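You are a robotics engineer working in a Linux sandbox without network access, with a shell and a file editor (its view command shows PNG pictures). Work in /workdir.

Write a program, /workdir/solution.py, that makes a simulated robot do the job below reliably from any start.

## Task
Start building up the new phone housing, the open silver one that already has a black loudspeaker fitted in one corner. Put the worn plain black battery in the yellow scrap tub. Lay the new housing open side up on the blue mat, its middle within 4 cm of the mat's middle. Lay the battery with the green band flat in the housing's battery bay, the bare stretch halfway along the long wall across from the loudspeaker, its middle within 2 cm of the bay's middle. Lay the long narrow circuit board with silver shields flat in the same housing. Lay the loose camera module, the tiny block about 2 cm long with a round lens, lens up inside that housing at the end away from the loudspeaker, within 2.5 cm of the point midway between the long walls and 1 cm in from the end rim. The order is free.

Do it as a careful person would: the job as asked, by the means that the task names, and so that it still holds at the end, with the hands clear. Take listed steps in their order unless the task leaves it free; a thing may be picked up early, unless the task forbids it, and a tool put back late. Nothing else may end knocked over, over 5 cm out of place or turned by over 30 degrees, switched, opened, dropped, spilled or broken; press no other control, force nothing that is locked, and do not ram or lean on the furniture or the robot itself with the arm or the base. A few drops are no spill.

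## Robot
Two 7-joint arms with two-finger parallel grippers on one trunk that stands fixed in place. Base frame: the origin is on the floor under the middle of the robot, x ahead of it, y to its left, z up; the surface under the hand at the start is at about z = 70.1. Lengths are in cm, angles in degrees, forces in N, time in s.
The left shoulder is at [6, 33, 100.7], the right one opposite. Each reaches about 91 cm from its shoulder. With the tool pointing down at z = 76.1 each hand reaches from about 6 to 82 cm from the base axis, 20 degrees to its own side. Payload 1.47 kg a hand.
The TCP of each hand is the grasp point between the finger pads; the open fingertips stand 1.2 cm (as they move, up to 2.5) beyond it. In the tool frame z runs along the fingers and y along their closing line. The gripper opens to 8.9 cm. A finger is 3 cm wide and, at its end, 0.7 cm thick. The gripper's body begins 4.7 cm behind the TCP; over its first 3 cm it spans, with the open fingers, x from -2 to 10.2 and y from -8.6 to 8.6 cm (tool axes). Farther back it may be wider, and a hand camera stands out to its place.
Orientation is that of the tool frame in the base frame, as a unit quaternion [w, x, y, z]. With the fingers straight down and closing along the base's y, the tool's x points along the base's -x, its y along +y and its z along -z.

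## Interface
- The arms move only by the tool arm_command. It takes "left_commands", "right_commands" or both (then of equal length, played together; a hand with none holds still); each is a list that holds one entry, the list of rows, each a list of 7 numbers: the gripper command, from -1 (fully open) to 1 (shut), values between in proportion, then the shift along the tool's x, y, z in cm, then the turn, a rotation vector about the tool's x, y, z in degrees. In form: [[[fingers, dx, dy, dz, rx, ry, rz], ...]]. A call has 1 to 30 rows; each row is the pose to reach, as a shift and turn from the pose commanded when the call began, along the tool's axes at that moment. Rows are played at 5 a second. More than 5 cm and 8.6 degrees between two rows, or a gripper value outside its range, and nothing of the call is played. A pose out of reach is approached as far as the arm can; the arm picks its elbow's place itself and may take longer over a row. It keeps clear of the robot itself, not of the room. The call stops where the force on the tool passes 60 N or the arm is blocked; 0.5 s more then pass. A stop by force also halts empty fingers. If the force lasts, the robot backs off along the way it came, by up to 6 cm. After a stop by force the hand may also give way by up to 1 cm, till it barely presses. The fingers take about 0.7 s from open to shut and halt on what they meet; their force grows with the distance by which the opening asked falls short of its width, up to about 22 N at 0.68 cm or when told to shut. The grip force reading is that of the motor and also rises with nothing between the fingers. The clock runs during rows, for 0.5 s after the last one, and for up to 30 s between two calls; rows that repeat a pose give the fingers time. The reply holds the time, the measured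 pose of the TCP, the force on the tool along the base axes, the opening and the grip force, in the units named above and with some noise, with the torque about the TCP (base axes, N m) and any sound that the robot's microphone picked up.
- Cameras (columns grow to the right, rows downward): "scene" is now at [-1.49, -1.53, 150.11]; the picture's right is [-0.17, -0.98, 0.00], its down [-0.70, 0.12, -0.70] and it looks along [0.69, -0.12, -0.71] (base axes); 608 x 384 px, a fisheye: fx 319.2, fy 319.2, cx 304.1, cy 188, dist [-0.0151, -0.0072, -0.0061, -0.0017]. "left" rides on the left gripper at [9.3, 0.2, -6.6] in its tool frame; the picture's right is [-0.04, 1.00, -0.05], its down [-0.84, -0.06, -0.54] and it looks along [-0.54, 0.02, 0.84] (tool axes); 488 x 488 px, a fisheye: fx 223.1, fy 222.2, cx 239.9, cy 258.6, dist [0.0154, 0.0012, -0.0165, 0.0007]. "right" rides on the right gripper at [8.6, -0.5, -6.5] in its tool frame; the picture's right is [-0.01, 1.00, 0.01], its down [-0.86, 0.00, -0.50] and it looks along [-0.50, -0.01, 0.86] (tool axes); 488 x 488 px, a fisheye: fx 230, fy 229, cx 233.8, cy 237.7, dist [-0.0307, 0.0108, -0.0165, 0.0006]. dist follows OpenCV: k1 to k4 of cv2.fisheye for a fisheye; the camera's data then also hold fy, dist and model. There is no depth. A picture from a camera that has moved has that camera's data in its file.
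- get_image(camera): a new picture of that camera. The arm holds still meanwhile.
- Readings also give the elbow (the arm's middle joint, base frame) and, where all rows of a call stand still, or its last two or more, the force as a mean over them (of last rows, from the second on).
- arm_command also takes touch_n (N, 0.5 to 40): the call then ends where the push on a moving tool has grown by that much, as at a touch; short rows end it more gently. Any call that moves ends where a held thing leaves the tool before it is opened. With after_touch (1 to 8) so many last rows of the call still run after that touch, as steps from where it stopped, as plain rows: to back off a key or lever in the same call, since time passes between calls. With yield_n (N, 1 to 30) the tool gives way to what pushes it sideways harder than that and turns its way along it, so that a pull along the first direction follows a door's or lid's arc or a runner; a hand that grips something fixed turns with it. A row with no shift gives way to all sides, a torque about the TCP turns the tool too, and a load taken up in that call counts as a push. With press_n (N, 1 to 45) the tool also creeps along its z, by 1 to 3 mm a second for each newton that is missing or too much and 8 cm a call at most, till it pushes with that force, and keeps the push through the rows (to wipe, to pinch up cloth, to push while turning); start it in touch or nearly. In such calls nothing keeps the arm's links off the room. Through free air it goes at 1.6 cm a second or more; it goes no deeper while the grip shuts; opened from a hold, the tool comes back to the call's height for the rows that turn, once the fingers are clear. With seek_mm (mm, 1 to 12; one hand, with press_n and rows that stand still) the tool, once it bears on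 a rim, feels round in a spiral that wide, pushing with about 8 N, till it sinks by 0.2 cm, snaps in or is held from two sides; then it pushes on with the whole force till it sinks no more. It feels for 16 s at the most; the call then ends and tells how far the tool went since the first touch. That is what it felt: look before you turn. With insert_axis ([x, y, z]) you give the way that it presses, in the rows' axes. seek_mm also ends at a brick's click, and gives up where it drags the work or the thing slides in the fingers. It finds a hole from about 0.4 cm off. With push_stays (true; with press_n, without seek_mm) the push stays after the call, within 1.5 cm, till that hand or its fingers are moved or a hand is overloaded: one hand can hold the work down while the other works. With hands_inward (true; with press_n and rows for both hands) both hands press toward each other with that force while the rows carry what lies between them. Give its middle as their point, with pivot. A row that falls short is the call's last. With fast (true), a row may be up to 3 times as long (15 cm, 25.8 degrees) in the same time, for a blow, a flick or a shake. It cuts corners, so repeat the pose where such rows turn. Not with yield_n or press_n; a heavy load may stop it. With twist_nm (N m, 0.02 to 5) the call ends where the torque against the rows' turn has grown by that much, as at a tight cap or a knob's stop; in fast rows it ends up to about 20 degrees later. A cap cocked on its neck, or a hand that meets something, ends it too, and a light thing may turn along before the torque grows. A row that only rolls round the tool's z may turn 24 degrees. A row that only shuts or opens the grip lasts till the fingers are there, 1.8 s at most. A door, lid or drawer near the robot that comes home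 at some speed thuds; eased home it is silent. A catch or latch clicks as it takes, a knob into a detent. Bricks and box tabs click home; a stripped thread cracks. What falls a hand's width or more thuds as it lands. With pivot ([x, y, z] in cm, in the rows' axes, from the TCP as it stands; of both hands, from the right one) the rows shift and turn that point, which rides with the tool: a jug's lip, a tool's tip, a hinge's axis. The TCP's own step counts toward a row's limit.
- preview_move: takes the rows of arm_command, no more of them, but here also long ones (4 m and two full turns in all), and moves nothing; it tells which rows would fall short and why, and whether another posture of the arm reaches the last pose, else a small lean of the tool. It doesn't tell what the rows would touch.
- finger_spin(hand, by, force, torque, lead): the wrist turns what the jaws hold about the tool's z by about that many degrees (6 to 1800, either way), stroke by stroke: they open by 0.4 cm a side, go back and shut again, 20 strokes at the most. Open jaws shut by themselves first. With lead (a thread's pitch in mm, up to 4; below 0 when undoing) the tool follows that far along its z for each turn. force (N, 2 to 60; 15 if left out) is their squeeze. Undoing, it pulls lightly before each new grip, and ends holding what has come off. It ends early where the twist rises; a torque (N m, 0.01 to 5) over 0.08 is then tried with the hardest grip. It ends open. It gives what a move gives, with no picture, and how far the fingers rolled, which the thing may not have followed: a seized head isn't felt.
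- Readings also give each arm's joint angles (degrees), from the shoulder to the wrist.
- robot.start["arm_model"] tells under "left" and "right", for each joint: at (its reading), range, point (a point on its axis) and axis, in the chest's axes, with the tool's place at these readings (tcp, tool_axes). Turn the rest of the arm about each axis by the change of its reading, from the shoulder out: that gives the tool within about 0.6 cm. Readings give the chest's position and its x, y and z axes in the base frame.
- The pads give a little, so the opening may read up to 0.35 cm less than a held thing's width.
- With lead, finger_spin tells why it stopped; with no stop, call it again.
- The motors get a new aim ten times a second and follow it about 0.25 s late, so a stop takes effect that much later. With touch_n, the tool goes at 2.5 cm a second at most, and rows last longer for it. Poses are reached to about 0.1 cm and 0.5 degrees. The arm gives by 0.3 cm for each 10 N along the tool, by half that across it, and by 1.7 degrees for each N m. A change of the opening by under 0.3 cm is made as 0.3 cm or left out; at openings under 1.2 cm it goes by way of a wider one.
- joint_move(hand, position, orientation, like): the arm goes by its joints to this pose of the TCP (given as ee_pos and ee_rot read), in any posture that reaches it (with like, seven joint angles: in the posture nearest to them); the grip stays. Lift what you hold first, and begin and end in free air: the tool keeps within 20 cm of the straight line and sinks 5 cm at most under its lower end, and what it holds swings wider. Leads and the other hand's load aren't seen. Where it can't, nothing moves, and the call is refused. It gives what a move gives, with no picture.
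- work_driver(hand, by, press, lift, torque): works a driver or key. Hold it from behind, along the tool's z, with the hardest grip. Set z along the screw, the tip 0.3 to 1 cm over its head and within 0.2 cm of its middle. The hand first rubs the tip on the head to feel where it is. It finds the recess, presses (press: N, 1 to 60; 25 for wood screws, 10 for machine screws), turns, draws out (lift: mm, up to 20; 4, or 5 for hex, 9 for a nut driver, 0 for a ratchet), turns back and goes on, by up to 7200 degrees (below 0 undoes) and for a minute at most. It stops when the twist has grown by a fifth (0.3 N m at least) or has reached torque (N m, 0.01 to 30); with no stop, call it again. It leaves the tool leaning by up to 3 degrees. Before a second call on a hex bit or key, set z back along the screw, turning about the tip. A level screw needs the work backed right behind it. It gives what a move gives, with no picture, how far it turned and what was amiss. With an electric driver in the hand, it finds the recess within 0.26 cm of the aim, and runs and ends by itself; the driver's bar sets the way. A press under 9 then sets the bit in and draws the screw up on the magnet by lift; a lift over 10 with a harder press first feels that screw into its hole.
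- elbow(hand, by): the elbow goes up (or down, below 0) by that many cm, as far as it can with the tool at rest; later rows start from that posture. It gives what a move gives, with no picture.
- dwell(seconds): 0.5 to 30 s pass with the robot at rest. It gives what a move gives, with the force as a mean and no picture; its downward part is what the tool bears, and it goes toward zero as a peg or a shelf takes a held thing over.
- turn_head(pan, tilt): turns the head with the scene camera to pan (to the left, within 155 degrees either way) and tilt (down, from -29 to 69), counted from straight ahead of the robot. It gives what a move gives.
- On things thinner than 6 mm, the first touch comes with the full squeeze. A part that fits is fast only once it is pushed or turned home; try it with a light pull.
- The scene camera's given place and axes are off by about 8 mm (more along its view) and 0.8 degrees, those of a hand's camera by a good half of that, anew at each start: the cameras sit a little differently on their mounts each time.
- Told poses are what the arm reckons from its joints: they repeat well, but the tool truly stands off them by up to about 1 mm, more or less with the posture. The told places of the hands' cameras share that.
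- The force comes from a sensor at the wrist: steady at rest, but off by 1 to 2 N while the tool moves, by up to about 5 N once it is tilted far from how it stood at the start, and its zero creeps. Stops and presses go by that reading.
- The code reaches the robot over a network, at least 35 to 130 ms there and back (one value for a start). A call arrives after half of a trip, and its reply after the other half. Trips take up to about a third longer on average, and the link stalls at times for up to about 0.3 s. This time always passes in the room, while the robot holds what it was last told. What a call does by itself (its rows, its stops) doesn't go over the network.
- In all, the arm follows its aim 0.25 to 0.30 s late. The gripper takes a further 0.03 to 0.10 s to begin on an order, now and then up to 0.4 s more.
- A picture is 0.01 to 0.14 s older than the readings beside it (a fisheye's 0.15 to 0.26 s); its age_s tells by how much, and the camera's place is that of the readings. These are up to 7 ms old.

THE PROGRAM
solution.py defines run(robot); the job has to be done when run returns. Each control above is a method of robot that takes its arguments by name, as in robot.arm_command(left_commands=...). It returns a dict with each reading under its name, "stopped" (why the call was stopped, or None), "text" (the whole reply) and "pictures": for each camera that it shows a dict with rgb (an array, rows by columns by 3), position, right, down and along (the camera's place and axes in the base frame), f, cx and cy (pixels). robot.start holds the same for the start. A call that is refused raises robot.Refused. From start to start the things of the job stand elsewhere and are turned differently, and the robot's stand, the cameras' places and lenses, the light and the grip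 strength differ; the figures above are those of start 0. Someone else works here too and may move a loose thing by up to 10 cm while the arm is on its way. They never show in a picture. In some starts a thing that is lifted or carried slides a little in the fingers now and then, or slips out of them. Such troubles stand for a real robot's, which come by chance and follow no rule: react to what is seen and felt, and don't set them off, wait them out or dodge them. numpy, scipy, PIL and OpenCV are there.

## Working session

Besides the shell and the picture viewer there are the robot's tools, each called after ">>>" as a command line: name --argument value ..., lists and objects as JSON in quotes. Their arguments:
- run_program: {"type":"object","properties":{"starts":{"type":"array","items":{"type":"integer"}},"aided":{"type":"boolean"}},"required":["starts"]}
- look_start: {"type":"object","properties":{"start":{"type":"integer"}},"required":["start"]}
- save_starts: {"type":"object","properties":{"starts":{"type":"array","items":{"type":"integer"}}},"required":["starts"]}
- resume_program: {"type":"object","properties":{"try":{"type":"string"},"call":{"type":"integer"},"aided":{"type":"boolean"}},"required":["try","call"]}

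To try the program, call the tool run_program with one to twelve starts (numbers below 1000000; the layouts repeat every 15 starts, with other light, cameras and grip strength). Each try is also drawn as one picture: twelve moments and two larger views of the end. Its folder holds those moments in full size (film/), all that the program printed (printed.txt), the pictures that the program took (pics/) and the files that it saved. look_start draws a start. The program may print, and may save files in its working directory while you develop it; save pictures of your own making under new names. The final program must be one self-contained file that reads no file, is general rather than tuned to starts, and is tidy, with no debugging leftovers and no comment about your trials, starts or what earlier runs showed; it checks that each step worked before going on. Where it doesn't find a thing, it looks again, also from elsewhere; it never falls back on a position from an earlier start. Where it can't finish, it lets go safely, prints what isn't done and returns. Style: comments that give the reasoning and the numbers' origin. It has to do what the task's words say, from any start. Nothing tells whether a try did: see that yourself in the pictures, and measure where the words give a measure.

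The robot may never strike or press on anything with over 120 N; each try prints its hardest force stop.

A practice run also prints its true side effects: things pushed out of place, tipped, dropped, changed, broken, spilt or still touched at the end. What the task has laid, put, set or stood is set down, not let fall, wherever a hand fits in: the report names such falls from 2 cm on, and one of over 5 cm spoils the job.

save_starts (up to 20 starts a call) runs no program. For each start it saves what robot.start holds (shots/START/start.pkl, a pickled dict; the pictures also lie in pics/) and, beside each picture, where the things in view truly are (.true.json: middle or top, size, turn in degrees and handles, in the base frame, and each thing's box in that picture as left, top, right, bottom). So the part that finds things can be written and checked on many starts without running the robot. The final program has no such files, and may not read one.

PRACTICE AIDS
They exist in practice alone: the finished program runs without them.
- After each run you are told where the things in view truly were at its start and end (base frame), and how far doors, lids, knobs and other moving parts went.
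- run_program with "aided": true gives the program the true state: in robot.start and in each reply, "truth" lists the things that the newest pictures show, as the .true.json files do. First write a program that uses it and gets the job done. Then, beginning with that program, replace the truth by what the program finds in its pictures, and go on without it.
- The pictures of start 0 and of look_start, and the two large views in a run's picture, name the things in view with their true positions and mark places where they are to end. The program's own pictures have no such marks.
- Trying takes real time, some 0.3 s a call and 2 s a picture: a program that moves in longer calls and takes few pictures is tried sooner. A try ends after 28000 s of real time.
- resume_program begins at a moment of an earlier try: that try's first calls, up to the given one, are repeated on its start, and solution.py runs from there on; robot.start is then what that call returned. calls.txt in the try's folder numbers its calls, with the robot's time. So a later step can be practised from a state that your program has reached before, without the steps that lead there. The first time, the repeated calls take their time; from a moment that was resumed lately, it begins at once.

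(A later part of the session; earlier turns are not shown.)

```bash
cd /workdir && cat src/30_job.py | head -520
```

```text
# ---------------------------------------------------------------------------- inside the housing

FLOOR = 0.06       # top of the housing's floor (felt)
WALL = 0.66        # top of its walls (felt)
SKIM = 1.2         # the height at which a part clears the walls even if it droops by 6 degrees
BAY = (-0.67, 1.25)       # middle of the bare stretch across from the loudspeaker
MODULE_SPOT = (6.9, 0.0)  # midway between the long walls, 1 cm in from the end rim

# Where the parts go (u, v, yaws), sharing out the play evenly. The board's strip runs from the
# loudspeaker along that wall and its head across the end. The module lies crosswise between
# that head and the battery, 1.9 cm from its spot: nearer to it, screw bosses would tilt it.
SLOTS = {MODULE: (5.0, -0.05, (90, -90)), BOARD: (2.25, -1.42, (0,)), NEW_BATTERY: (-1.0, 1.3, (0, 180))}
TIGHT_FITS = (BOARD, NEW_BATTERY)  # they end up 3 to 5 mm from a long wall

# What neither a part nor a finger may rest on (u0, u1, v0, v1).
WALLS = ((-7.9, 7.9, 3.72, 3.9), (-7.9, 7.9, -3.9, -3.72), (7.7, 7.9, -3.9, 3.9), (-7.9, -7.7, -3.9, 3.9))
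FITTINGS = ((-7.7, -6.4, -3.7, 3.7), (-7.7, -3.05, -3.7, -1.15))  # charging board and loudspeaker


def slots(part, housing):
    u, v, yaws = SLOTS[part]
    return [housing @ level(u, v, FLOOR, yaw) for yaw in yaws]


def laid_before(part):
    return list(SLOTS)[:list(SLOTS).index(part)] if part in SLOTS else []


def rectangle(pose, u0, u1, v0, v1):
    return apply(pose, [[u0, v0, 0], [u1, v0, 0], [u1, v1, 0], [u0, v1, 0]])[:, :2].astype(np.float32)


def footprint(part, pose, inset=0.0):
    return [rectangle(pose, p.u0 + inset, p.u1 - inset, p.v0 + inset, p.v1 - inset)
            for p in part.body]


def overlap(these, those):
    return any(cv2.intersectConvexConvex(a, b)[0] > 1e-3 for a in these for b in those)


def inside(points, pose, length, width):
    local = apply(np.linalg.inv(pose), points)
    return (np.abs(local[..., 0]) < length / 2) & (np.abs(local[..., 1]) < width / 2)


# --------------------------------------------------------------------------------------- job

STEPS = {WORN_BATTERY: "putting the worn battery in the scrap tub",
         HOUSING: "laying the new housing on the mat",
         MODULE: "laying the camera module in the housing",
         BOARD: "laying the circuit board in the housing",
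         NEW_BATTERY: "laying the new battery in its bay"}
MOST_TRIES = 25  # for each part; one is the rule, and a fall in an awkward place may take ten

BENCH_GUESS = 70.1    # as told, give or take about 1 cm; only to begin looking and feeling
MAT_THICKNESS = 0.25  # felt
SURE = {HOUSING: 0.5, BOARD: 0.5, MODULE: 0.72, NEW_BATTERY: 0.6, WORN_BATTERY: 0.75}
SURE_OUTLINE = 0.82
SLANTS = ([0, 0, 0], [25, 0, 0], [-25, 0, 0], [0, 18, 0], [0, -18, 0])  # a fallen part may lean on something

# Survey views for the left hand, mirrored for the right: the camera's place from the mat's
# middle, heading and lean. They cover the bench, and their widely differing headings and leans
# are what shows up a camera's mounting error.
SURVEY = ((0, 15, 28, -10, 25), (24, 12, 27, -10, 35), (10, 8, 22, 55, 5),
          (10, 0, 24, -80, 10), (6, 10, 22, -140, 0), (26, 0, 26, -20, 35))


class Lost(Exception):
    """A step can't be done."""


@dataclass
class Load:
    arm: Arm
    part: Part
    grip: Grip
    hold: np.ndarray    # the tool's pose in the part's frame
    origin: np.ndarray  # where the part was taken
    height: float       # at which its underside is carried
    photo: tuple        # (view, pose) of it as the fingers closed

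    @property
    def pose(self):
        return self.arm.tool @ np.linalg.inv(self.hold)


class Trouble:
    """What has been tried on a part where it lies now, and what was felt there."""

    def __init__(self, part, pose):
        self.part, self.pose = part, pose
        self.grips, self.pushes, self.made_room = set(), [], False
        self.away = np.zeros(3)  # from what kept a finger up

    def concerns(self, part, pose):
        ends = (0, 180) if part is WORN_BATTERY else (0,)  # its two ends look the same
        return part is self.part and any(alike(pose @ level(0, 0, 0, end), self.pose) for end in ends)

    def has_pushed(self, heading, distance):
        return any(way == heading and abs(wanted - distance) < 0.25 for way, wanted in self.pushes)


class Job:
    def __init__(self, robot):
        self.robot = robot
        self.arms = [Arm(robot, "left"), Arm(robot, "right")]
        self.bench = BENCH_GUESS
        self.mat = self.mat_size = self.tub = self.tub_size = None
        self.overview = []     # the survey's views
        self.close = None      # (place, views) of the last close look, till something is touched
        self.seen = {}         # part: where it was last seen or let go
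        self.tries = dict.fromkeys(STEPS, 0)
        self.trouble = None
        self.load = None

    # ........................................................................ getting about

    @property
    def clear_height(self):
        """Empty fingers travel over the tub, the tallest thing among the parts."""
        return self.bench + TUB_HEIGHT + 2.2

    @property
    def housing(self):
        """The housing once it lies on the mat, whose felt height is surer than a seen one."""
        return self.grounded(self.seen[HOUSING])

    def grounded(self, pose):
        return level(*pose[:2, 3], self.mat[2, 3], yaw_of(pose))

    def nearest_arm(self, place):
        return min(self.arms, key=lambda arm: np.linalg.norm(place_of(place) - arm.shoulder))

    def park(self, arm):
        if apart(arm.tool, arm.rest) > 2:
            arm.rise(self.clear_height)
            arm.move(arm.rest)

    def travel(self, arm, tool, opening):
        """Brings an empty hand to a pose, or over it if it lies low."""
        for other in self.arms:
            if other is not arm:
                self.park(other)
        arm.rise(self.clear_height)
        if apart(arm.tool, tool) > 12:
            arm.lift_elbow()
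        arm.asked = opening
        arm.move(raised(tool, max(0, self.clear_height - tip_height(tool, opening))))

    # .............................................................................. looking

    def prepare(self):
        for arm in self.arms:
            arm.draw_back()
        for arm in self.arms:
            arm.unfold()
        for scene in self.look_about():
            found = find_mat([scene], BENCH_GUESS)
            if found:
                break
        else:
            raise Setback("the blue mat isn't to be seen")
        self.mat, *self.mat_size = found
        self.feel_mat(scene)
        for shift in (0, 4, -4):
            self.survey(shift)
            mounts = calibrate(self.overview, self.mat @ level(9, 0))
            if mounts:
                break
        else:
            raise Setback("the hand cameras' pictures don't agree")
        for arm in self.arms:
            arm.mount = mounts[arm.side]
        self.mat, *self.mat_size = find_mat(self.overview, self.mat[2, 3]) or (self.mat, *self.mat_size)

    def feel_mat(self, scene):
        spot = self.free_places(self.clutter([scene]), 8, 8)[0]
        arm = self.nearest_arm(spot)
        tool = spot @ holding(Grip(0, 0, 0, 2), 0, 0)
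        self.travel(arm, raised(tool, 8), 2)
        if arm.feel(raised(tool, 1.5), beyond=3.5) < -3.3:
            raise Setback("the mat isn't to be felt")
        self.mat[2, 3] = tip_height(arm.tool, arm.opening)
        self.bench = self.mat[2, 3] - MAT_THICKNESS

    def survey(self, shift):
        self.overview = []
        for arm in self.arms:
            for x, y, z, heading, lean in SURVEY:
                eye = apply(self.mat, [x + shift, (y + shift) * arm.outward, z])
                tool = arm.viewpoint(eye, self.clear_height, heading * arm.outward, lean)
                self.overview.append(self.look_from(arm, tool))

    def look_from(self, arm, tool):
        with suppress(Shortfall):  # a picture from nearby serves as well
            self.travel(arm, tool, WIDEST)
        return arm.picture()

    def look_about(self):
        """The head camera's views of the bench, past the resting hands."""
        for pan, tilt in ((0, 52), (25, 58), (-25, 58)):
            for arm in self.arms:
                self.park(arm)
            self.robot.turn_head(pan=pan, tilt=tilt)
            self.robot.dwell(seconds=0.5)
            yield View("scene", self.robot.get_image(camera="scene")["pictures"]["scene"])

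    def look_down(self, place, height, beyond=0.0, aside=0.0):
        arm = self.nearest_arm(place)
        eye = place_of(place) + turn(arm.radial(place) * UP) @ [beyond, aside, height]
        return self.look_from(arm, arm.viewpoint(eye, self.clear_height))

    def look_closely(self, place, tolerance=6, aside=0.0):
        """Three views from 17 cm up and 7 cm apart, which also tell height and tilt. They form
        a triangle, since an edge that runs along the step between two views shows no depth."""
        if self.close is None or apart(self.close[0], place) > tolerance:
            views, arm = [self.look_down(place, 17, 2.5, aside)], self.nearest_arm(place)
            first, axes = arm.tool, turn(arm.radial(place) * UP)
            matward = np.copysign(7, (place_of(self.mat) - place_of(place)) @ axes[:, 1])
            for step in ([-3.5, matward, 0], [-7, 0, 0]):
                views.append(self.look_from(arm, level(*(axes @ step)) @ first))
            self.close = place, views
        return self.close[1]

    def on_mat(self, points, inset=0.0):
        return inside(points, self.mat, *(size - 2 * inset for size in self.mat_size))

    def clutter(self, views):
        """Points on and round the mat that aren't bare mat."""
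        points = apply(self.mat, Sheet(self.mat_size[0] + 30, self.mat_size[1] + 30, 0.25).points)
        taken = (colour_share(is_blue, views, points) < 0.5).astype(np.uint8)
        return points[cv2.morphologyEx(taken, cv2.MORPH_OPEN, np.ones((2, 2), np.uint8)) > 0]

    def free_places(self, clutter, length, width, yaws=(0,), reach=20):
        """Poses on the mat with the least clutter in a box of this size, middlemost first."""
        steps = np.linspace(-reach, reach, 21 if reach > 5 else 5)
        places = [self.mat @ level(x, y, 0, yaw) for x, y in sorted(product(steps, steps), key=np.linalg.norm)
                  for yaw in yaws if np.hypot(x, y) <= reach]
        near = clutter[self.on_mat(clutter, -2)]
        counts = [inside(near, place, length, width).sum() if self.on_mat(place_of(place)) else np.inf
                  for place in places]
        return [place for place, count in zip(places, counts) if count <= min(counts) + 2]

    def candidates(self, part, views, centre, length, width, spacing=4):
        """Poses worth a closer look. A part may lie up to 3 cm up, on the tool case's lid."""
        for height in (3, 0, 1.5) if centre[2, 3] > self.bench + 1.5 else (0, 3, 1.5):
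            plane = level(*centre[:2, 3], self.mat[2, 3] + height)
            found = search(part, views, plane, length, width, 200 if part is MODULE else 60)
            if part is HOUSING:  # once filled, it is known by its outline and its loudspeaker alone
                score, pose = search(part.outline, views, plane, length, width, 1)[0]
                found += [(score, pose @ level(0, 0, 0, flip)) for flip in (0, 180) if score > SURE_OUTLINE]
            chosen = []
            for score, pose in sorted(found, key=by_score, reverse=True):
                if (score > 0.7 * SURE[part] and all(apart(pose, other) > spacing for other in chosen)
                        and has_marks(part, views, pose)):
                    chosen.append(pose)
            yield from chosen[:4]

    def leads(self, part):
        """Places to look for a part: where it was, round that, then all over the bench."""
        everywhere = self.mat @ level(14, -4, 3 * (part is HOUSING)), 66, 84
        if part in self.seen:
            last = self.seen[part]
            yield last
            yield from islice(self.candidates(part, [self.look_down(last, 25)], last, 32, 32), 2)
            yield last
        else:
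            yield from islice(self.candidates(part, self.overview, *everywhere), 3)
        self.survey(3)
        yield from islice(self.candidates(part, self.overview, *everywhere), 4)
        for x, y in product((12, 28, -4), (0, 16, -16)):  # from close by, patch by patch
            yield self.mat @ level(x, y)

    def refine(self, part, views, guess):
        """(by how much the likeness is more than enough, pose), if the part shows near the guess."""
        for look, sure in ((part.outline, SURE_OUTLINE), (part, SURE[part])):
            # Among close neighbours a free height lets each view settle on another's edge.
            score, pose = max((fit(look, views, levelled(guess), freedom) for freedom in (LYING, LEVEL)), key=by_score)
            if part is not MODULE and score > 0.5 * sure:
                slants = SLANTS if part in self.seen and score < sure + 0.1 else SLANTS[:1]
                starts = (pose @ frame(np.zeros(3), turn(slant)) for slant in slants)
                tilted_score, tilted = max((fit(look, views, start, FREE) for start in starts), key=by_score)
                if tilted_score > score and tilt_of(tilted) > 4.5:  # less is lost in the noise
                    score, pose = tilted_score, tilted
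            if score > sure and has_marks(part, views, pose) and pose[2, 3] > self.bench - 0.6:
                return score - sure, pose
            # A part that has fallen across the housing hides some of its rim, or its loudspeaker.
            if part is HOUSING and part in self.seen and score > 0.65 and alike(pose, self.seen[part]):
                return score - 0.65, pose
        return None

    def measure(self, part, lead, aside=0.0):
        """The part's pose from a close look at a place, or None if it isn't near there."""
        views = self.look_closely(lead, aside=aside)
        margin, pose = unmoved = self.refine(part, views, lead) or (0, None)
        if margin > 0.12 and apart(pose, lead) < 0.6:
            return pose
        matches = (self.refine(part, views, guess) for guess in self.candidates(part, views, lead, 20, 20, 1))
        return max(unmoved, next(filter(None, matches), unmoved), key=by_score)[1]

    def locate(self, part):
        for lead, aside in zip(self.leads(part), cycle((0, 4, -4))):  # from aside the glare is another
            pose = self.measure(part, lead, aside)
            if pose is not None and apart(pose, self.close[0]) > 6:
                pose = self.measure(part, pose, aside)
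            if pose is not None:
                self.seen[part] = pose
                return pose
            self.close = None
        raise Lost(f"{part.name} isn't to be found")

    def tub_leads(self):
        if self.tub is not None:
            yield self.tub
        for scene in self.look_about():
            for pose, _, _ in find_tubs([scene], level(65, 0, self.bench), 130, slack=7)[:2]:
                yield pose

    def locate_tub(self):
        if self.tub is not None:
            pose = follow_tub(self.look_closely(self.tub, 1.5), self.tub, *self.tub_size)
            if pose is not None:
                self.tub = pose
                return
        for lead in self.tub_leads():
            for _ in range(3):
                found = find_tubs(self.look_closely(lead, 1.5), lead, 40, slack=3)
                if not found:
                    break
                if apart(found[0][0], lead) < 1.5:  # else look again: from aside it seems too wide
                    self.tub, *self.tub_size = found[0]
                    return
                lead = found[0][0]
        raise Lost("the yellow tub isn't to be found")

    # .............................................................................. judging

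    def lies_right(self, part, pose):
        if part is WORN_BATTERY:
            corners = apply(pose, list(product((-5, 5), (-2.1, 2.1), (0,))))
            return inside(corners, self.tub, *self.tub_size).all() and pose[2, 3] < self.bench + 2.6
        if part is HOUSING:  # 4 cm are allowed; 1 cm is kept for the error of the mat's middle
            return apart(pose, self.mat) < 3 and tilt_of(pose) < 3
        local = within(self.housing, pose)
        flat = 12 if part is BOARD else 6  # the board's head lies on a screw boss, at 5 degrees
        if not self.in_housing(part) or self.crowds(part, pose) or tilt_of(local) > flat or local[2, 3] > 0.45:
            return False
        if part is MODULE:  # 2.5 cm and 2 cm are allowed, less a margin for measuring
            return apart(local, level(*MODULE_SPOT)) < 2.3
        return part is BOARD or apart(local, level(*BAY)) < 1.7

    def crowds(self, part, pose):
        """Whether a part lies on a fitting or on an earlier part, or in the way of a later one."""
        housing, covered = self.housing, footprint(part, pose, inset=0.08)
        for other in SLOTS:
            places = [self.seen[other]] if self.in_housing(other) else []
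            if not places or other not in laid_before(part):
                places.append(slots(other, housing)[0])
            if other is not part and all(overlap(covered, footprint(other, place)) for place in places):
                return True
        return overlap(covered, [rectangle(housing, *box) for box in WALLS + FITTINGS])

    def has_room(self, part, pose, grip):
        """Whether both fingers would come down clear of the housing's walls and of what is in it."""
        if part not in SLOTS:
            return True
        middle, edge = pose @ level(grip.u, grip.v), grip.width / 2
        fingers = [rectangle(middle, -1.4, 1.4, side * (edge - 0.1), side * (edge + 0.9)) for side in (1, -1)]
        taken = [rectangle(self.housing, *box) for box in WALLS + FITTINGS]
        for other in filter(self.in_housing, set(SLOTS) - {part}):
            taken += footprint(other, self.seen[other])
        return not overlap(fingers, taken)

    def hems_in(self, part, pose):
        """Whether a part lies on the mat too near the housing for a finger to get between them."""
        return not (all(self.has_room(part, pose, grip) for grip in part.grips)
                    or overlap(footprint(part, pose, inset=0.25), footprint(HOUSING, self.housing)))

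    def room_lacking(self, part, pose):
        """How far the tub has to slide along its own axes to let the knuckles down beside a part."""
        grip, half = part.grips[0], np.divide(self.tub_size, 2)
        middle, spread = within(self.tub, pose @ level(grip.u, grip.v)), grip.width / 2 + 2.4
        across = np.argmax(np.abs(middle[:2, 3]) - half)
        side = np.sign(middle[across, 3])
        hand = rectangle(middle, -2, 2, -spread, spread)
        if (side * middle[across, 3] < half[across] or middle[2, 3] > 3.5  # in the tub, or on its rim
                or not overlap([hand], [rectangle(np.eye(4), -half[0], half[0], -half[1], half[1])])):
            return np.zeros(3)
        return -side * np.eye(3)[across] * (half[across] - (side * hand[:, across]).min() + 0.3)

    def in_housing(self, part):
        return (part in SLOTS and part in self.seen
                and inside(place_of(self.seen[part]), self.housing, HOUSING.length, HOUSING.width))

    # ............................................................................. handling

    def plan(self, pose, goals, grips):
        """The easiest (arm, grip, tool in the part's frame, goal) that reaches both ends.
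        Leaning the hand gains up to 12 cm of reach, but holds a thin part by less of the pads."""
        best, least = None, np.inf
        for (rank, grip), flip, lean, arm in product(enumerate(grips), (0, 180), (0, *range(10, 41, 5)), self.arms):
            hold = holding(grip, flip, lean)
            effort = 12 * rank + lean + max(arm.strain(raised(pose @ hold, up)) for up in (0, 7))
            if effort < least:
                for goal in goals:
                    total = (effort + max(arm.strain(raised(goal @ hold, up)) for up in (0, 7))
                             + apart(goal, goals[0]) + 2 * tilt_of(goal))
                    if total < least:
                        best, least = (arm, grip, hold, goal), total
        return best

    def pick(self, part, pose, arm, grip, hold, goal):
        """The parts are 2 to 7 mm thick and the fingertips are rounded, so the open fingers first
        touch what the part lies on, and close while they bear lightly on that."""
        wide, snug = min(grip.width + (0.8 if part is BOARD else 1.1), WIDEST), grip.width + 0.35

        def tips_at(height, opening):  # over the part's underside; the tips come forward as they close
            return pose @ level(0, 0, height) @ hold @ level(0, 0, fingertip(grip.width) - fingertip(opening))

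        carrying_height = self.carrying_height(part, pose, goal)
        self.travel(arm, tips_at(2, wide), wide)
        self.close = None
        unloaded = arm.moment
        blocked = arm.feel(tips_at(2, wide)) > 0.3
        if not blocked:
            view = arm.picture()
            fits = (fit(look, [view], pose, LYING) for look in (part, part.outline))
            if not any(score > 0.6 * SURE[part] and apart(now, pose) < 0.5 for score, now in fits):
                raise Setback(f"{part.name} is no longer where it was seen")
            height = arm.feel(tips_at(0, wide), beyond=0.3)
            arm.move(tips_at(height + 0.05, snug))
            arm.set_opening(snug)  # takes a finger off a neighbour or a ridge that it has landed on
            height = arm.feel(tips_at(-0.6, snug)) - 0.6
            blocked = height > part.height + 0.25
            if height < -0.55:  # nothing to bear on: the part lies across an edge
                arm.move(tips_at(-0.1, snug))
        arm.move(raised(arm.tool, -0.25))  # the arm gives: about 6 N, whose moment tells which finger bears
        self.trouble.grips.add(grip)
        self.trouble.away += arm.tool[:3, 1] * ((arm.moment - unloaded) @ arm.tool[:3, 0])
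        if blocked:
            raise Setback(f"a finger met something beside {part.name}")
        # Bearing any harder, a closing finger drags the hand off the middle and climbs the part's edge.
        arm.move(arm.tool @ level(0, 0, fingertip(snug) - fingertip(grip.width) - 0.1))
        if not arm.squeeze(grip.width):
            arm.set_opening(wide)
            raise Setback(f"the fingers didn't close on {part.name} alone")
        self.load = Load(arm, part, grip, hold, pose, carrying_height, (arm.picture(), arm.tool @ np.linalg.inv(hold)))

    def check_load(self):
        load = self.load
        if load is None:
            return
        self.seen[load.part] = self.grounded(load.pose)
        if load.arm.lost_hold:
            self.load, load.arm.held = None, 0.0
            raise Setback(f"{load.part.name} slipped out of the fingers")

    def carrying_height(self, part, pose, goal):
        """Carried low, a part that slips neither turns over nor comes to harm. 2 cm clear the tools
        and trays on the bench, 3.7 cm the tool case and the small pots."""
        ends, way = max(pose[2, 3], goal[2, 3]), np.linspace(place_of(pose), place_of(goal), 30)
        droop = 0.09 * tilt_of(pose) + 0.05 * tilt_of(goal)  # of an end 5 cm out, and of a finger 3 cm out
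        if self.tub is not None and inside(way, self.tub, *np.add(self.tub_size, 12)).any():
            return self.bench + TUB_HEIGHT + 0.75 + droop
        if apart(pose, goal) < 5:  # a longer fall would jolt what lies in the housing
            return ends + (0.7 if part is HOUSING else SKIM) + droop
        sweep = max(part.length / 2, 2) + 1
        lane = level(*way.mean(axis=0)[:2], self.bench, bearing(way[-1] - way[0]))
        tall = tall_points(self.overview + self.look_closely(pose), lane, apart(pose, goal) + 3 * sweep, 3 * sweep)
        in_way = np.linalg.norm(tall[:, None, :2] - way[:, :2], axis=2) < sweep
        return max(self.bench + (3.7 if in_way.any() else 2), ends + 0.8) + droop

    def carry(self, goal, height):
        """Takes the load over `goal` with its underside at `height`."""
        load = self.load
        try:
            if abs(height - load.pose[2, 3]) > 0.3:
                load.arm.move(raised(load.arm.tool, height - load.pose[2, 3]), stride=1)
                self.check_load()
            load.arm.move(raised(goal, height - goal[2, 3]) @ load.hold, stride=2)
        finally:
            self.check_load()

    def look_at_load(self, view):
        """Allows for the load having slid along the pads or swung between them."""
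        load = self.load
        along, across = turn(load.grip.yaw * UP).T[:2]
        pivot = np.array([load.grip.u, load.grip.v, load.part.height / 2])
        freedom = np.array([[*along, 0, 0, 0], [*np.cross(pivot, across), *across]])
        starts = [load.pose @ frame(pivot + slid * along, turn(swung * across)) @ level(*-pivot)
                  for slid, swung in product((0, -0.7, 0.7), (0, -8, 8))]
        # A dark part's edges hardly show over the housing, but its print and its chips do.
        look = replace(load.part, photo=load.photo)
        score, pose = max((fit(look, [view], start, freedom) for start in starts), key=by_score)
        slid, swung = apart(pose, load.pose), tilt_of(within(load.pose, pose))
        if score > 0.7 and (slid > 0.2 or swung > 3) and slid < 2 and swung < 15:  # more is a false match
            load.hold = within(pose, load.arm.tool)

    def tub_is_there(self, view):
        """Whether the tub under the load is still where it was measured."""
        shown = (view.clear > 0) & ~silhouette(view, self.load.pose, 10.6, 4.8, 0.4)
        expected = silhouette(view, self.tub, *self.tub_size, TUB_HEIGHT) & shown
        floor = silhouette(view, self.tub, *self.tub_size, 0)  # glare can bleach it
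        near = silhouette(view, self.tub, *np.add(self.tub_size, 4), TUB_HEIGHT)
        yellow = is_yellow(view.rgb) & shown & near
        return (yellow & expected & ~floor).sum() > 0.55 * ((yellow | expected) & ~floor).sum()

    def housing_shift(self, view):
        """How the housing has moved since it was measured: a finger beside its wall can nudge it."""
        before = self.housing
        score, now = fit(HOUSING.outline, [view], before, LYING)
        if score > 0.6 and apart(now, before) < 0.3:  # one slanted view tells no finer
            return np.eye(4)
        if score < SURE_OUTLINE:
            raise Setback(f"{HOUSING.name} has moved")
        self.seen[HOUSING] = now
        return now @ np.linalg.inv(before)
```

```bash
cd /workdir && sed -n 520,800p src/30_job.py
```

```text
        return now @ np.linalg.inv(before)

    def lower(self, goal, gap, beyond=0.3):
        """Lowers the load till it or a finger bears, and lets go if that is within `gap` of `goal`."""
        load = self.load
        short = load.arm.feel(goal @ load.hold, beyond)
        self.check_load()
        if short > gap:
            raise Setback(f"something is in the way of {load.part.name}")
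        load.arm.set_opening(load.grip.width + 0.5)
        self.load = None
        if self.tub is not None and inside(place_of(goal), self.tub, *self.tub_size):
            load.arm.set_opening(load.grip.width - 1)  # opened, the knuckles may wedge and lift the tub
        load.arm.rise(self.clear_height)

    def put_back(self):
        """Lays a load that can't be delivered where it was taken: that place is known to be free."""
        load = self.load
        self.carry(load.origin, load.height)
        self.lower(load.origin, np.inf)

    def approach(self, goal):
        """Where a load is brought down low. A long part that slips onto a wall from high up may
        turn over, so it comes down beside the housing and crosses the wall just above it."""
        load = self.load
        if load.part not in TIGHT_FITS:
            return goal
        now, end = (within(self.housing, pose)[1, 3] for pose in (load.pose, goal))
        beside = np.copysign((HOUSING.width + load.part.width) / 2 + 1.5, now)
        return level(*(self.housing[:3, 1] * (beside - end))) @ goal if abs(now) > abs(beside) else goal

    def deliver(self, goal):
        """Near the goal, a look at the load and at its place, and down."""
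        load, height, near = self.load, self.load.height, self.approach(goal)
        if load.part is HOUSING:  # it leaves the tool case end first: wherever it may fall, its sides stay free
            self.carry(level(*place_of(load.pose), yaw_of(goal)), height)
        self.carry(near, height)
        low = height if load.part is WORN_BATTERY else min(height, goal[2, 3] + SKIM)
        if height > low + 0.3 and load.arm.feel(raised(near, SKIM) @ load.hold) > 0.3:
            low = load.pose[2, 3] + 0.5
        view = load.arm.picture()
        self.check_load()
        if load.part in TIGHT_FITS:
            self.look_at_load(view)
        if load.part in SLOTS:
            goal = self.housing_shift(view) @ goal
        elif load.part is WORN_BATTERY and not self.tub_is_there(view):
            raise Setback("the tub has moved")
        self.carry(goal, low)
        if load.part is WORN_BATTERY:
            # The knuckles, 4 cm up the fingers, would jam in the rim if they went to the floor.
            self.lower(raised(goal, 1.0), 2.0, beyond=0)
        elif load.part in TIGHT_FITS:
            # Beside a wall there is no room for a finger; going lower it would wedge the wall aside.
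            self.lower(raised(goal, WALL + 0.08), 0.5, beyond=0)
        else:
            self.lower(goal, 0.8)

    def push(self, part, pose, heading, distance):
        """Pushes a part along itself (heading 0 or 180) or across with the back of one finger,
        the hand rolled to hold up the other. Stroke by stroke the finger feels its way down off
        whatever it first stands on. The housing is towed by its wall, with shut fingers inside it."""
        grip = part.grips[0]
        half = (grip.width if heading % 180 else part.length) / 2
        opening, roll, edge, gap = (0, 0, half, 2.2) if part is HOUSING else (3.5, 10, -half, 0.25)
        track = levelled(pose @ level(0, grip.v, 0, heading) @ level(edge - gap, 0))
        finger = frame([-FINGER / 2, 0, 0], turn([0, roll, 0]))
        plan = self.plan(track @ finger, [track @ level(gap + distance, 0) @ finger],
                         [Grip(-(opening + FINGER) / 2, 0, 90, opening)])
        if plan is None:
            raise Setback(f"{part.name} is out of reach")
        arm, _, hold, _ = plan
        self.travel(arm, track @ finger @ hold, opening)
        self.close, self.seen[part] = None, level(*track[:3, 0] * distance) @ pose
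        walls = [rectangle(self.housing, *wall) for wall in WALLS if part in SLOTS]
        marks, height = np.linspace(0, gap + distance, int((gap + distance) / 0.7) + 2), 0
        for begin, end in zip(marks, marks[1:]):
            here, ahead = (track @ level(mark, 0) @ finger @ hold for mark in (begin, end))
            lowest = height - 0.5
            if overlap([rectangle(track, begin - FINGER / 2, marks[-1], -1.5, 1.5)], walls):
                lowest = max(lowest, self.mat[2, 3] + WALL + 0.17 - track[2, 3])
            if arm.tool[2, 3] > here[2, 3] + lowest + 0.15:
                arm.feel(raised(here, lowest))
                height = arm.tool[2, 3] - here[2, 3]
            if arm.feel(raised(ahead, height)) > 0.3:  # pushing harder would drag the mat along
                raise Setback(f"{part.name} has caught on something")
        arm.rise(self.clear_height)

    def shove_tub(self, shift):
        """Slides the tub along one of its axes, with shut fingers against the middle of its wall."""
        distance = np.linalg.norm(shift)
        wall = self.tub @ level(*-shift[:2] / distance * self.tub_size / 2, 1.2, bearing(shift))
        plan = self.plan(wall @ level(-4, 0), [wall @ level(1, 0)], [Grip(0, 0, yaw, 0) for yaw in (90, 0)])
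        if plan is None:
            raise Setback("the tub is out of reach")
        arm, _, hold, _ = plan
        front = apply(hold, list(product((-1.5, 1.5), (-1.1, 1.1), (-1, fingertip(0)))))[:, 0].max()
        self.travel(arm, wall @ level(-front - 1.2, 0) @ hold, 0)
        self.close = None
        height = arm.feel(wall @ level(-front - 1.2, 0) @ hold) + 0.2
        arm.move(wall @ level(-front - 1.2, 0, height) @ hold)
        short = arm.feel(wall @ level(distance - front, 0, height) @ hold)
        self.tub = self.tub @ level(*shift * max(1 - short / distance, 0))
        arm.rise(self.clear_height)

    def pushes(self, part, pose, slot):
        """The four pushes as (heading, distance wanted), best first: toward the part's slot if
        it is in the housing, else away from what hinders the fingers, or into reach."""
        if part is HOUSING:
            way = step_toward(place_of(self.mat) - place_of(pose), 3)
        elif self.in_housing(part):
            way = place_of(slot) - place_of(pose)
        elif not self.has_room(part, pose, part.grips[0]):
            way = step_toward(place_of(pose) - place_of(self.housing), 2)
        elif self.trouble.away.any():
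            way = step_toward(self.trouble.away, 2)
        else:
            way = step_toward(self.nearest_arm(pose).shoulder - place_of(pose), 4)
        return sorted(((heading, way @ (pose @ level(0, 0, 0, heading))[:3, 0]) for heading in (90, -90, 0, 180)),
                      key=lambda push: -push[1])

    def goals(self, part, pose):
        """The poses in which a part may be let go, best first."""
        if part is WORN_BATTERY:  # a far tub that stands crosswise is only reached with the hand rolled
            return [self.tub @ frame(2.8 * UP, turn([roll, 0, 0])) @ level(0, 0, 0.04 * abs(roll) - 2.65, yaw)
                    for roll in (0, 6, -6, 12, -12, 20, -20) for yaw in (0, 180)]
        if part is HOUSING:
            # Along the mat, both hands reach it whichever way a part points. Its bay faces the
            # parts beyond the mat, so the battery needn't pass over the board.
            return self.free_places(self.mat_clutter(part, pose), 17, 11, (-90, -75, -105), reach=2)
        return slots(part, self.housing)

    def stage(self, part, pose, grips, goals):
        """Lays a part on the mat, where another grip or the other hand can take it on."""
        places = self.free_places(self.mat_clutter(part, pose), part.length + 2, part.width + 5, range(0, 360, 45))
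        places = [place for place in places[:80] if self.plan(place, goals, part.grips[:1])]
        if not places:
            raise Lost(f"the place for {part.name} is out of reach")
        plan = self.plan(pose, places, grips)
        if plan is None:
            self.trouble.grips.update(grips)
            raise Setback(f"{part.name} lies too far out to be gripped")
        self.pick(part, pose, *plan)
        self.carry(plan[-1], self.load.height)
        self.lower(plan[-1], 1.0)

    def bring(self, part, pose):
        """One move toward getting a part to its place: a grip with room for the fingers, else
        making that room, else a push that helps, else a grip that has to squeeze in, else any push."""
        if not (self.trouble and self.trouble.concerns(part, pose)):
            self.trouble = Trouble(part, pose)
        trouble, goals = self.trouble, self.goals(part, pose)
        pushes = [push for push in self.pushes(part, pose, goals[0]) if not trouble.has_pushed(*push)]
        untried = [grip for grip in part.grips if grip not in trouble.grips]
        roomy = [grip for grip in untried if self.has_room(part, pose, grip)]
        if not trouble.made_room and self.tub is not None and self.room_lacking(part, pose).any():
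            trouble.made_room = True
            self.shove_tub(self.room_lacking(part, pose))
        elif not (roomy or trouble.made_room) and self.hems_in(part, pose):
            trouble.grips, trouble.made_room = set(), True
            away = -np.copysign(1.4, within(self.housing, pose)[1, 3])  # it was laid with 1.6 cm to spare
            self.lift(HOUSING, self.housing, HOUSING.grips, [self.housing @ level(0, away)])
        elif roomy or (untried and all(distance < 0.25 for _, distance in pushes)):
            # A seen tilt may be 4 degrees off, so each new grip slants the hand differently.
            self.lift(part, levelled(pose, by=(4, 0, 8)[-len(untried)]), roomy or untried, goals)
        elif pushes:
            heading, distance = pushes[0]
            trouble.pushes.append(pushes[0])
            skew = min((yaw_of(within(pose, goal)) for goal in goals), key=abs)
            if self.in_housing(part) and abs(skew) < 10:  # the flat finger squares it with its slot
                pose = pose @ level(0, 0, 0, skew)
            self.push(part, pose, heading, np.clip(distance, 0.4 if self.in_housing(part) else 2, 4))
        else:
            self.trouble = None
            raise Setback(f"{part.name} doesn't budge")

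    def lift(self, part, pose, grips, goals):
        plan = self.plan(pose, goals, grips)
        if plan is None:
            return self.stage(part, pose, grips, goals)
        self.pick(part, pose, *plan)
        return self.deliver(plan[-1])

    def mat_clutter(self, part, pose):
        clutter = self.clutter([self.look_down(self.mat, 30)])
        return clutter[~inside(clutter, pose, part.length + 1.5, part.width + 1.5)]

    # ............................................................................ the whole

    def settle(self, part):
        """Moves a part till it is seen lying right."""
        while self.tries[part] < MOST_TRIES:
            try:
                if part is WORN_BATTERY:
                    self.locate_tub()
                elif part in SLOTS and self.trouble and self.trouble.made_room:
                    self.locate(HOUSING)  # it stays aside till the part beside it is in
                elif part in SLOTS:
                    self.settle(HOUSING)
                pose = self.locate(part)
                if self.tries[part] and self.resettle_earlier(part):
                    continue
                if self.lies_right(part, pose):
                    return
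                self.bring(part, pose)
            except (Setback, self.robot.Refused) as setback:
                print(f"Trying again: {setback}")
                self.close = None
                self.free_hands()
            self.tries[part] += 1
        raise Lost(f"{part.name} wouldn't come to lie right")

    def resettle_earlier(self, part):
        """Puts right what a part has jolted as it fell or slid. Gives whether anything was moved."""
        before = dict(self.tries)
        for other in filter(self.seen.__contains__, laid_before(part)):
            pose = self.measure(other, self.seen[other])
            if pose is None:
                continue
            self.seen[other] = pose
            pinned = overlap(footprint(part, self.seen[part], inset=0.3), footprint(other, pose))
            if not pinned or any(alike(self.seen[part], slot) for slot in slots(part, self.housing)):
                with suppress(Lost):
                    self.settle(other)
        return self.tries != before

    def free_hands(self):
        with suppress(Setback, self.robot.Refused):
            if self.load:
                self.put_back()
        with suppress(Setback, self.robot.Refused):
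            if self.load:  # it can't go back either: set it down where it is
                self.lower(self.seen[self.load.part], np.inf, beyond=0.6)


def run(robot):
    job = Job(robot)
    undone = dict.fromkeys(STEPS, "not begun")
    try:
        job.prepare()
        # A step can disturb an earlier one, so all are gone through till none needs a move.
        before = None
        while job.tries != before:
            before = dict(job.tries)
            for part in STEPS:
                try:
                    job.settle(part)
                    undone.pop(part, None)
                except Lost as why:
                    undone[part] = why
    except (Setback, robot.Refused) as why:
        print(f"Stopping: {why}")
    finally:
        with suppress(Setback, robot.Refused):
            job.free_hands()
        for arm in job.arms:
            with suppress(Setback, robot.Refused):
                job.park(arm)
    for part, why in undone.items():
        print(f"Not done: {STEPS[part]} ({why})")
    if not undone:
        print("Done: all five parts were seen in their places.")
```

```bash
cd /workdir && cat src/20_arms.py
```

```text
# -------------------------------------------------------------------------------------- arms

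class Setback(Exception):
    """Something went wrong that a fresh look and another try may put right."""


class Shortfall(Setback):
    """A hand couldn't quite reach a pose."""


WIDEST = 8.9
FINGER = 0.7  # thickness at the tip
POINT_DOWN = np.diag([1.0, -1.0, -1.0])
CAMERA = np.array([9.0, 0.0, -6.6])  # roughly, in the tool frame; only for choosing viewpoints


def aimed(heading, lean=0.0):
    """Fingers down and the camera toward `heading`; `lean` swings the fingertips that way."""
    return turn(heading * UP) @ POINT_DOWN @ turn([0, lean, 0])


def raised(pose, by):
    return level(0, 0, by) @ pose


def tip_height(tool, opening):
    return apply(tool, [[x, 0, fingertip(opening)] for x in (-1.5, 1.5)])[:, 2].min()


def holding(grip, flip, lean):
    """The tool's pose in a part's frame, with the fingertips level with its underside.
    A leaning finger meets a thin part only with its lowest corner, so the more it leans,
    the nearer to the gripping point that corner is put."""
    rotation = aimed(0, lean)
    corner = np.array([-np.interp(lean, [0, 10, 30], [1.5, 0.6, 0.15]), 0, 0])
    tool = frame(corner - rotation @ [-1.5, 0, fingertip(grip.width)], rotation)
    return level(grip.u, grip.v, 0, grip.yaw + flip) @ tool


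class Arm:
    def __init__(self, robot, side):
        self.robot, self.side, self.reading = robot, side, robot.start
        self.outward = 1 if side == "left" else -1
        self.shoulder = np.array(robot.start["chest position"]) + [6, 33 * self.outward, 0]
        # Out of the other arm's way and of the head camera's view of the bench.
        self.rest = frame([32, 38 * self.outward, 103], aimed(0))
        self.asked, self.held = self.opening, 0.0  # the opening asked for, and the load's width
        self.mount, self.cast = np.zeros(6), None  # of its camera

    @property
    def tool(self):
        w, x, y, z = self.reading[f"{self.side}_ee_rot"]
        return frame(self.reading[f"{self.side}_ee_pos"], Rotation.from_quat([x, y, z, w]).as_matrix())

    @property
    def opening(self):
        return self.reading[f"{self.side}_opening"]

    @property
    def moment(self):
        return np.array(self.reading[f"{self.side}_moment"])

    @property
    def lost_hold(self):
        return self.opening < self.held - 0.4

    def radial(self, pose):
        return bearing(place_of(pose) - self.shoulder)

    def coordinates(self, tool):
        """Place, lean (two numbers) and heading. The last joint can't pass the heading at
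        which the camera faces the shoulder, so that is where the heading wraps."""
        upright = tool[:3, :3] @ POINT_DOWN
        _, _, z, w = Rotation.from_matrix(upright).as_quat()
        heading = self.radial(tool) + wrap(2 * bearing([w, z]) - self.radial(tool))
        lean = Rotation.from_matrix(turn(-heading * UP) @ upright).as_rotvec(degrees=True)
        return np.r_[place_of(tool), lean[:2], heading]

    def strain(self, tool):
        """How awkward a pose is, infinite if out of reach. The wrist lies 24.7 cm behind the
        TCP and 7.6 cm aside, and at most 65 cm from the shoulder (from the arm's model)."""
        reach = apply(tool, [0, 0, -24.7]) - self.shoulder
        along = reach @ tool[:3, 2]
        stretch = np.hypot(along, np.linalg.norm(reach - along * tool[:3, 2]) - 7.6)
        twist = abs(wrap(yaw_of(tool) - self.radial(tool)))
        return stretch / 20 + twist / 40 if 22 < stretch < 64 and twist < 150 else np.inf

    def command(self, rows, **options):
        fingers = float(np.clip(1 - 2 * self.asked / WIDEST, -1, 1))
        rows = [[fingers, *map(float, row)] for row in rows]
        self.reading = self.robot.arm_command(**{f"{self.side}_commands": [rows]}, **options)
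        return self.reading["stopped"]

    def follow(self, goal, shares, **options):
        """Goes by these shares of the way to `goal`, one a row. Gives why it stopped, if it did."""
        begin, end = self.coordinates(self.tool), self.coordinates(goal)
        path = [frame(c[:3], turn(c[5] * UP) @ turn([c[3], c[4], 0]) @ POINT_DOWN)
                for c in begin + np.outer(shares, end - begin)]
        for first in range(0, len(path), 30):
            steps = [within(self.tool, pose) for pose in path[first:first + 30]]
            stopped = self.command([[*place_of(step), *Rotation.from_matrix(step[:3, :3]).as_rotvec(degrees=True)]
                                    for step in steps], **options)
            if stopped:
                return stopped
        return None

    def move(self, goal, stride=4.0):
        for _ in range(3):
            way = self.coordinates(goal) - self.coordinates(self.tool)
            rows = int(max(np.linalg.norm(way[:3]) / stride, np.linalg.norm(way[3:]) / 7)) + 1
            stopped = self.follow(goal, np.arange(1, rows + 1) / rows)
            # Fingers that come off the ground can be taken for a lost load; the opening tells.
            if "left the tool" not in str(stopped) or self.lost_hold:
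                break
        if stopped:
            raise Setback(stopped)
        if apart(self.tool, goal) > 1:
            raise Shortfall(f"the {self.side} hand fell short")

    def feel(self, goal, beyond=0.0):
        """Goes straight to `goal`, and `beyond` it, or to the first touch; the last 8 mm go
        slowly, as a stop takes effect late. Gives how far short of `goal` it ended."""
        way = place_of(goal) - place_of(self.tool)
        way /= np.linalg.norm(way)
        end = level(*(way * beyond)) @ goal
        slow = np.arange(0, 0.8 + beyond, 0.12)
        for _ in range(4):  # 3 N is little over the sensor's noise: a true touch repeats
            begin = place_of(self.tool)
            length = max((place_of(end) - begin) @ way, 0.01)
            to_go = np.r_[slow, np.arange(slow[-1] + 0.4, length, 0.4)][::-1]
            stopped = self.follow(end, 1 - to_go[to_go < length] / length, touch_n=3)
            short = (place_of(goal) - place_of(self.tool)) @ way
            if not stopped or (place_of(self.tool) - begin) @ way < 0.1:
                break
        return short

    def set_opening(self, width):
        self.asked, self.held = width, 0.0
        self.command([[0] * 6] * 2)

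    def squeeze(self, width):
        """Shuts on a thing of this width, and gives whether it is held. Asking for 0.7 cm less
        gives the full squeeze. Small steps keep a finger that rides up on an edge from striking
        hard, and a thin thing that has been missed from being turned on edge."""
        for step in np.arange(width - 0.8, self.opening - 0.3, 0.38)[::-1]:
            self.set_opening(step)
            if self.opening < width - 0.3:
                break
        if -0.3 < self.opening - width < 0.08 + 0.01 * width:  # any wider, a neighbour is pinched with it
            self.held = width
        return self.held > 0

    def rise(self, floor):
        """Straight up till the fingertips are at least at the height `floor`."""
        lack = floor - tip_height(self.tool, self.opening)
        if lack > 0.3:
            self.move(raised(self.tool, lack), stride=1.5)

    def swing_to(self, tool):
        x, y, z, w = Rotation.from_matrix(tool[:3, :3]).as_quat().tolist()
        self.reading = self.robot.joint_move(hand=self.side, position=place_of(tool).tolist(),
                                             orientation=[w, x, y, z], like=[0, -20, 0, 125, 0, 75, 0])

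    def unfold(self):
        """Into the posture that all later moves begin from: elbow up, camera outward. If the upper
        arm has to swing through upright for that, it may need the hand farther out on the way."""
        for detour in ([], [12], [18]):
            with suppress(self.robot.Refused):
                for ahead in detour:
                    self.swing_to(level(ahead, -14 * self.outward) @ self.rest)
                return self.swing_to(self.rest)
        return self.move(self.rest)

    def draw_back(self):
        """From the start pose toward the own shoulder, without turning the tool."""
        shift = apply(np.linalg.inv(self.tool), [38, 26 * self.outward, 103])
        rows = min(int(np.linalg.norm(shift) / 3) + 1, 30)
        self.command([[*(shift * row / rows), 0, 0, 0] for row in range(1, rows + 1)])

    def lift_elbow(self):
        """Left to itself the elbow sinks outward, toward whatever stands beside the work."""
        elbow = self.reading[f"{self.side}_elbow"] - self.shoulder
        if elbow @ turn(self.radial(self.tool) * UP)[:, 1] * self.outward > 6:
            self.reading = self.robot.elbow(hand=self.side, by=20)

    def viewpoint(self, eye, floor, heading=None, lean=12):
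        """A tool pose with the camera as near to `eye` as reach and the fingertips allow."""
        eye = np.array(eye, float)
        radial = bearing(eye - self.shoulder)
        for _ in range(40):
            rotation = aimed(radial if heading is None else heading, lean)
            tool = frame(eye - rotation @ CAMERA, rotation)
            tool = raised(tool, max(0, floor - tip_height(tool, WIDEST)))
            if np.isfinite(self.strain(tool)):
                return tool
            too_far = np.linalg.norm(eye - self.shoulder) > 55
            if too_far and lean < 35:
                lean += 4
            else:
                eye += turn(radial * UP) @ [-1.5 if too_far else 1.5, 0, 0]
        raise Setback("no viewpoint is within reach")

    def picture(self):
        self.reading = self.robot.dwell(seconds=0.5)  # pictures are up to 0.26 s old
        view = View(self.side, self.robot.get_image(camera=self.side)["pictures"][self.side], self.cast)
        self.cast = view.cast  # kept from the first picture: close-ups show too little of the bench
        view.mount(self.mount)
        view.hide_gripper(self.tool, self.opening)
        return view
```

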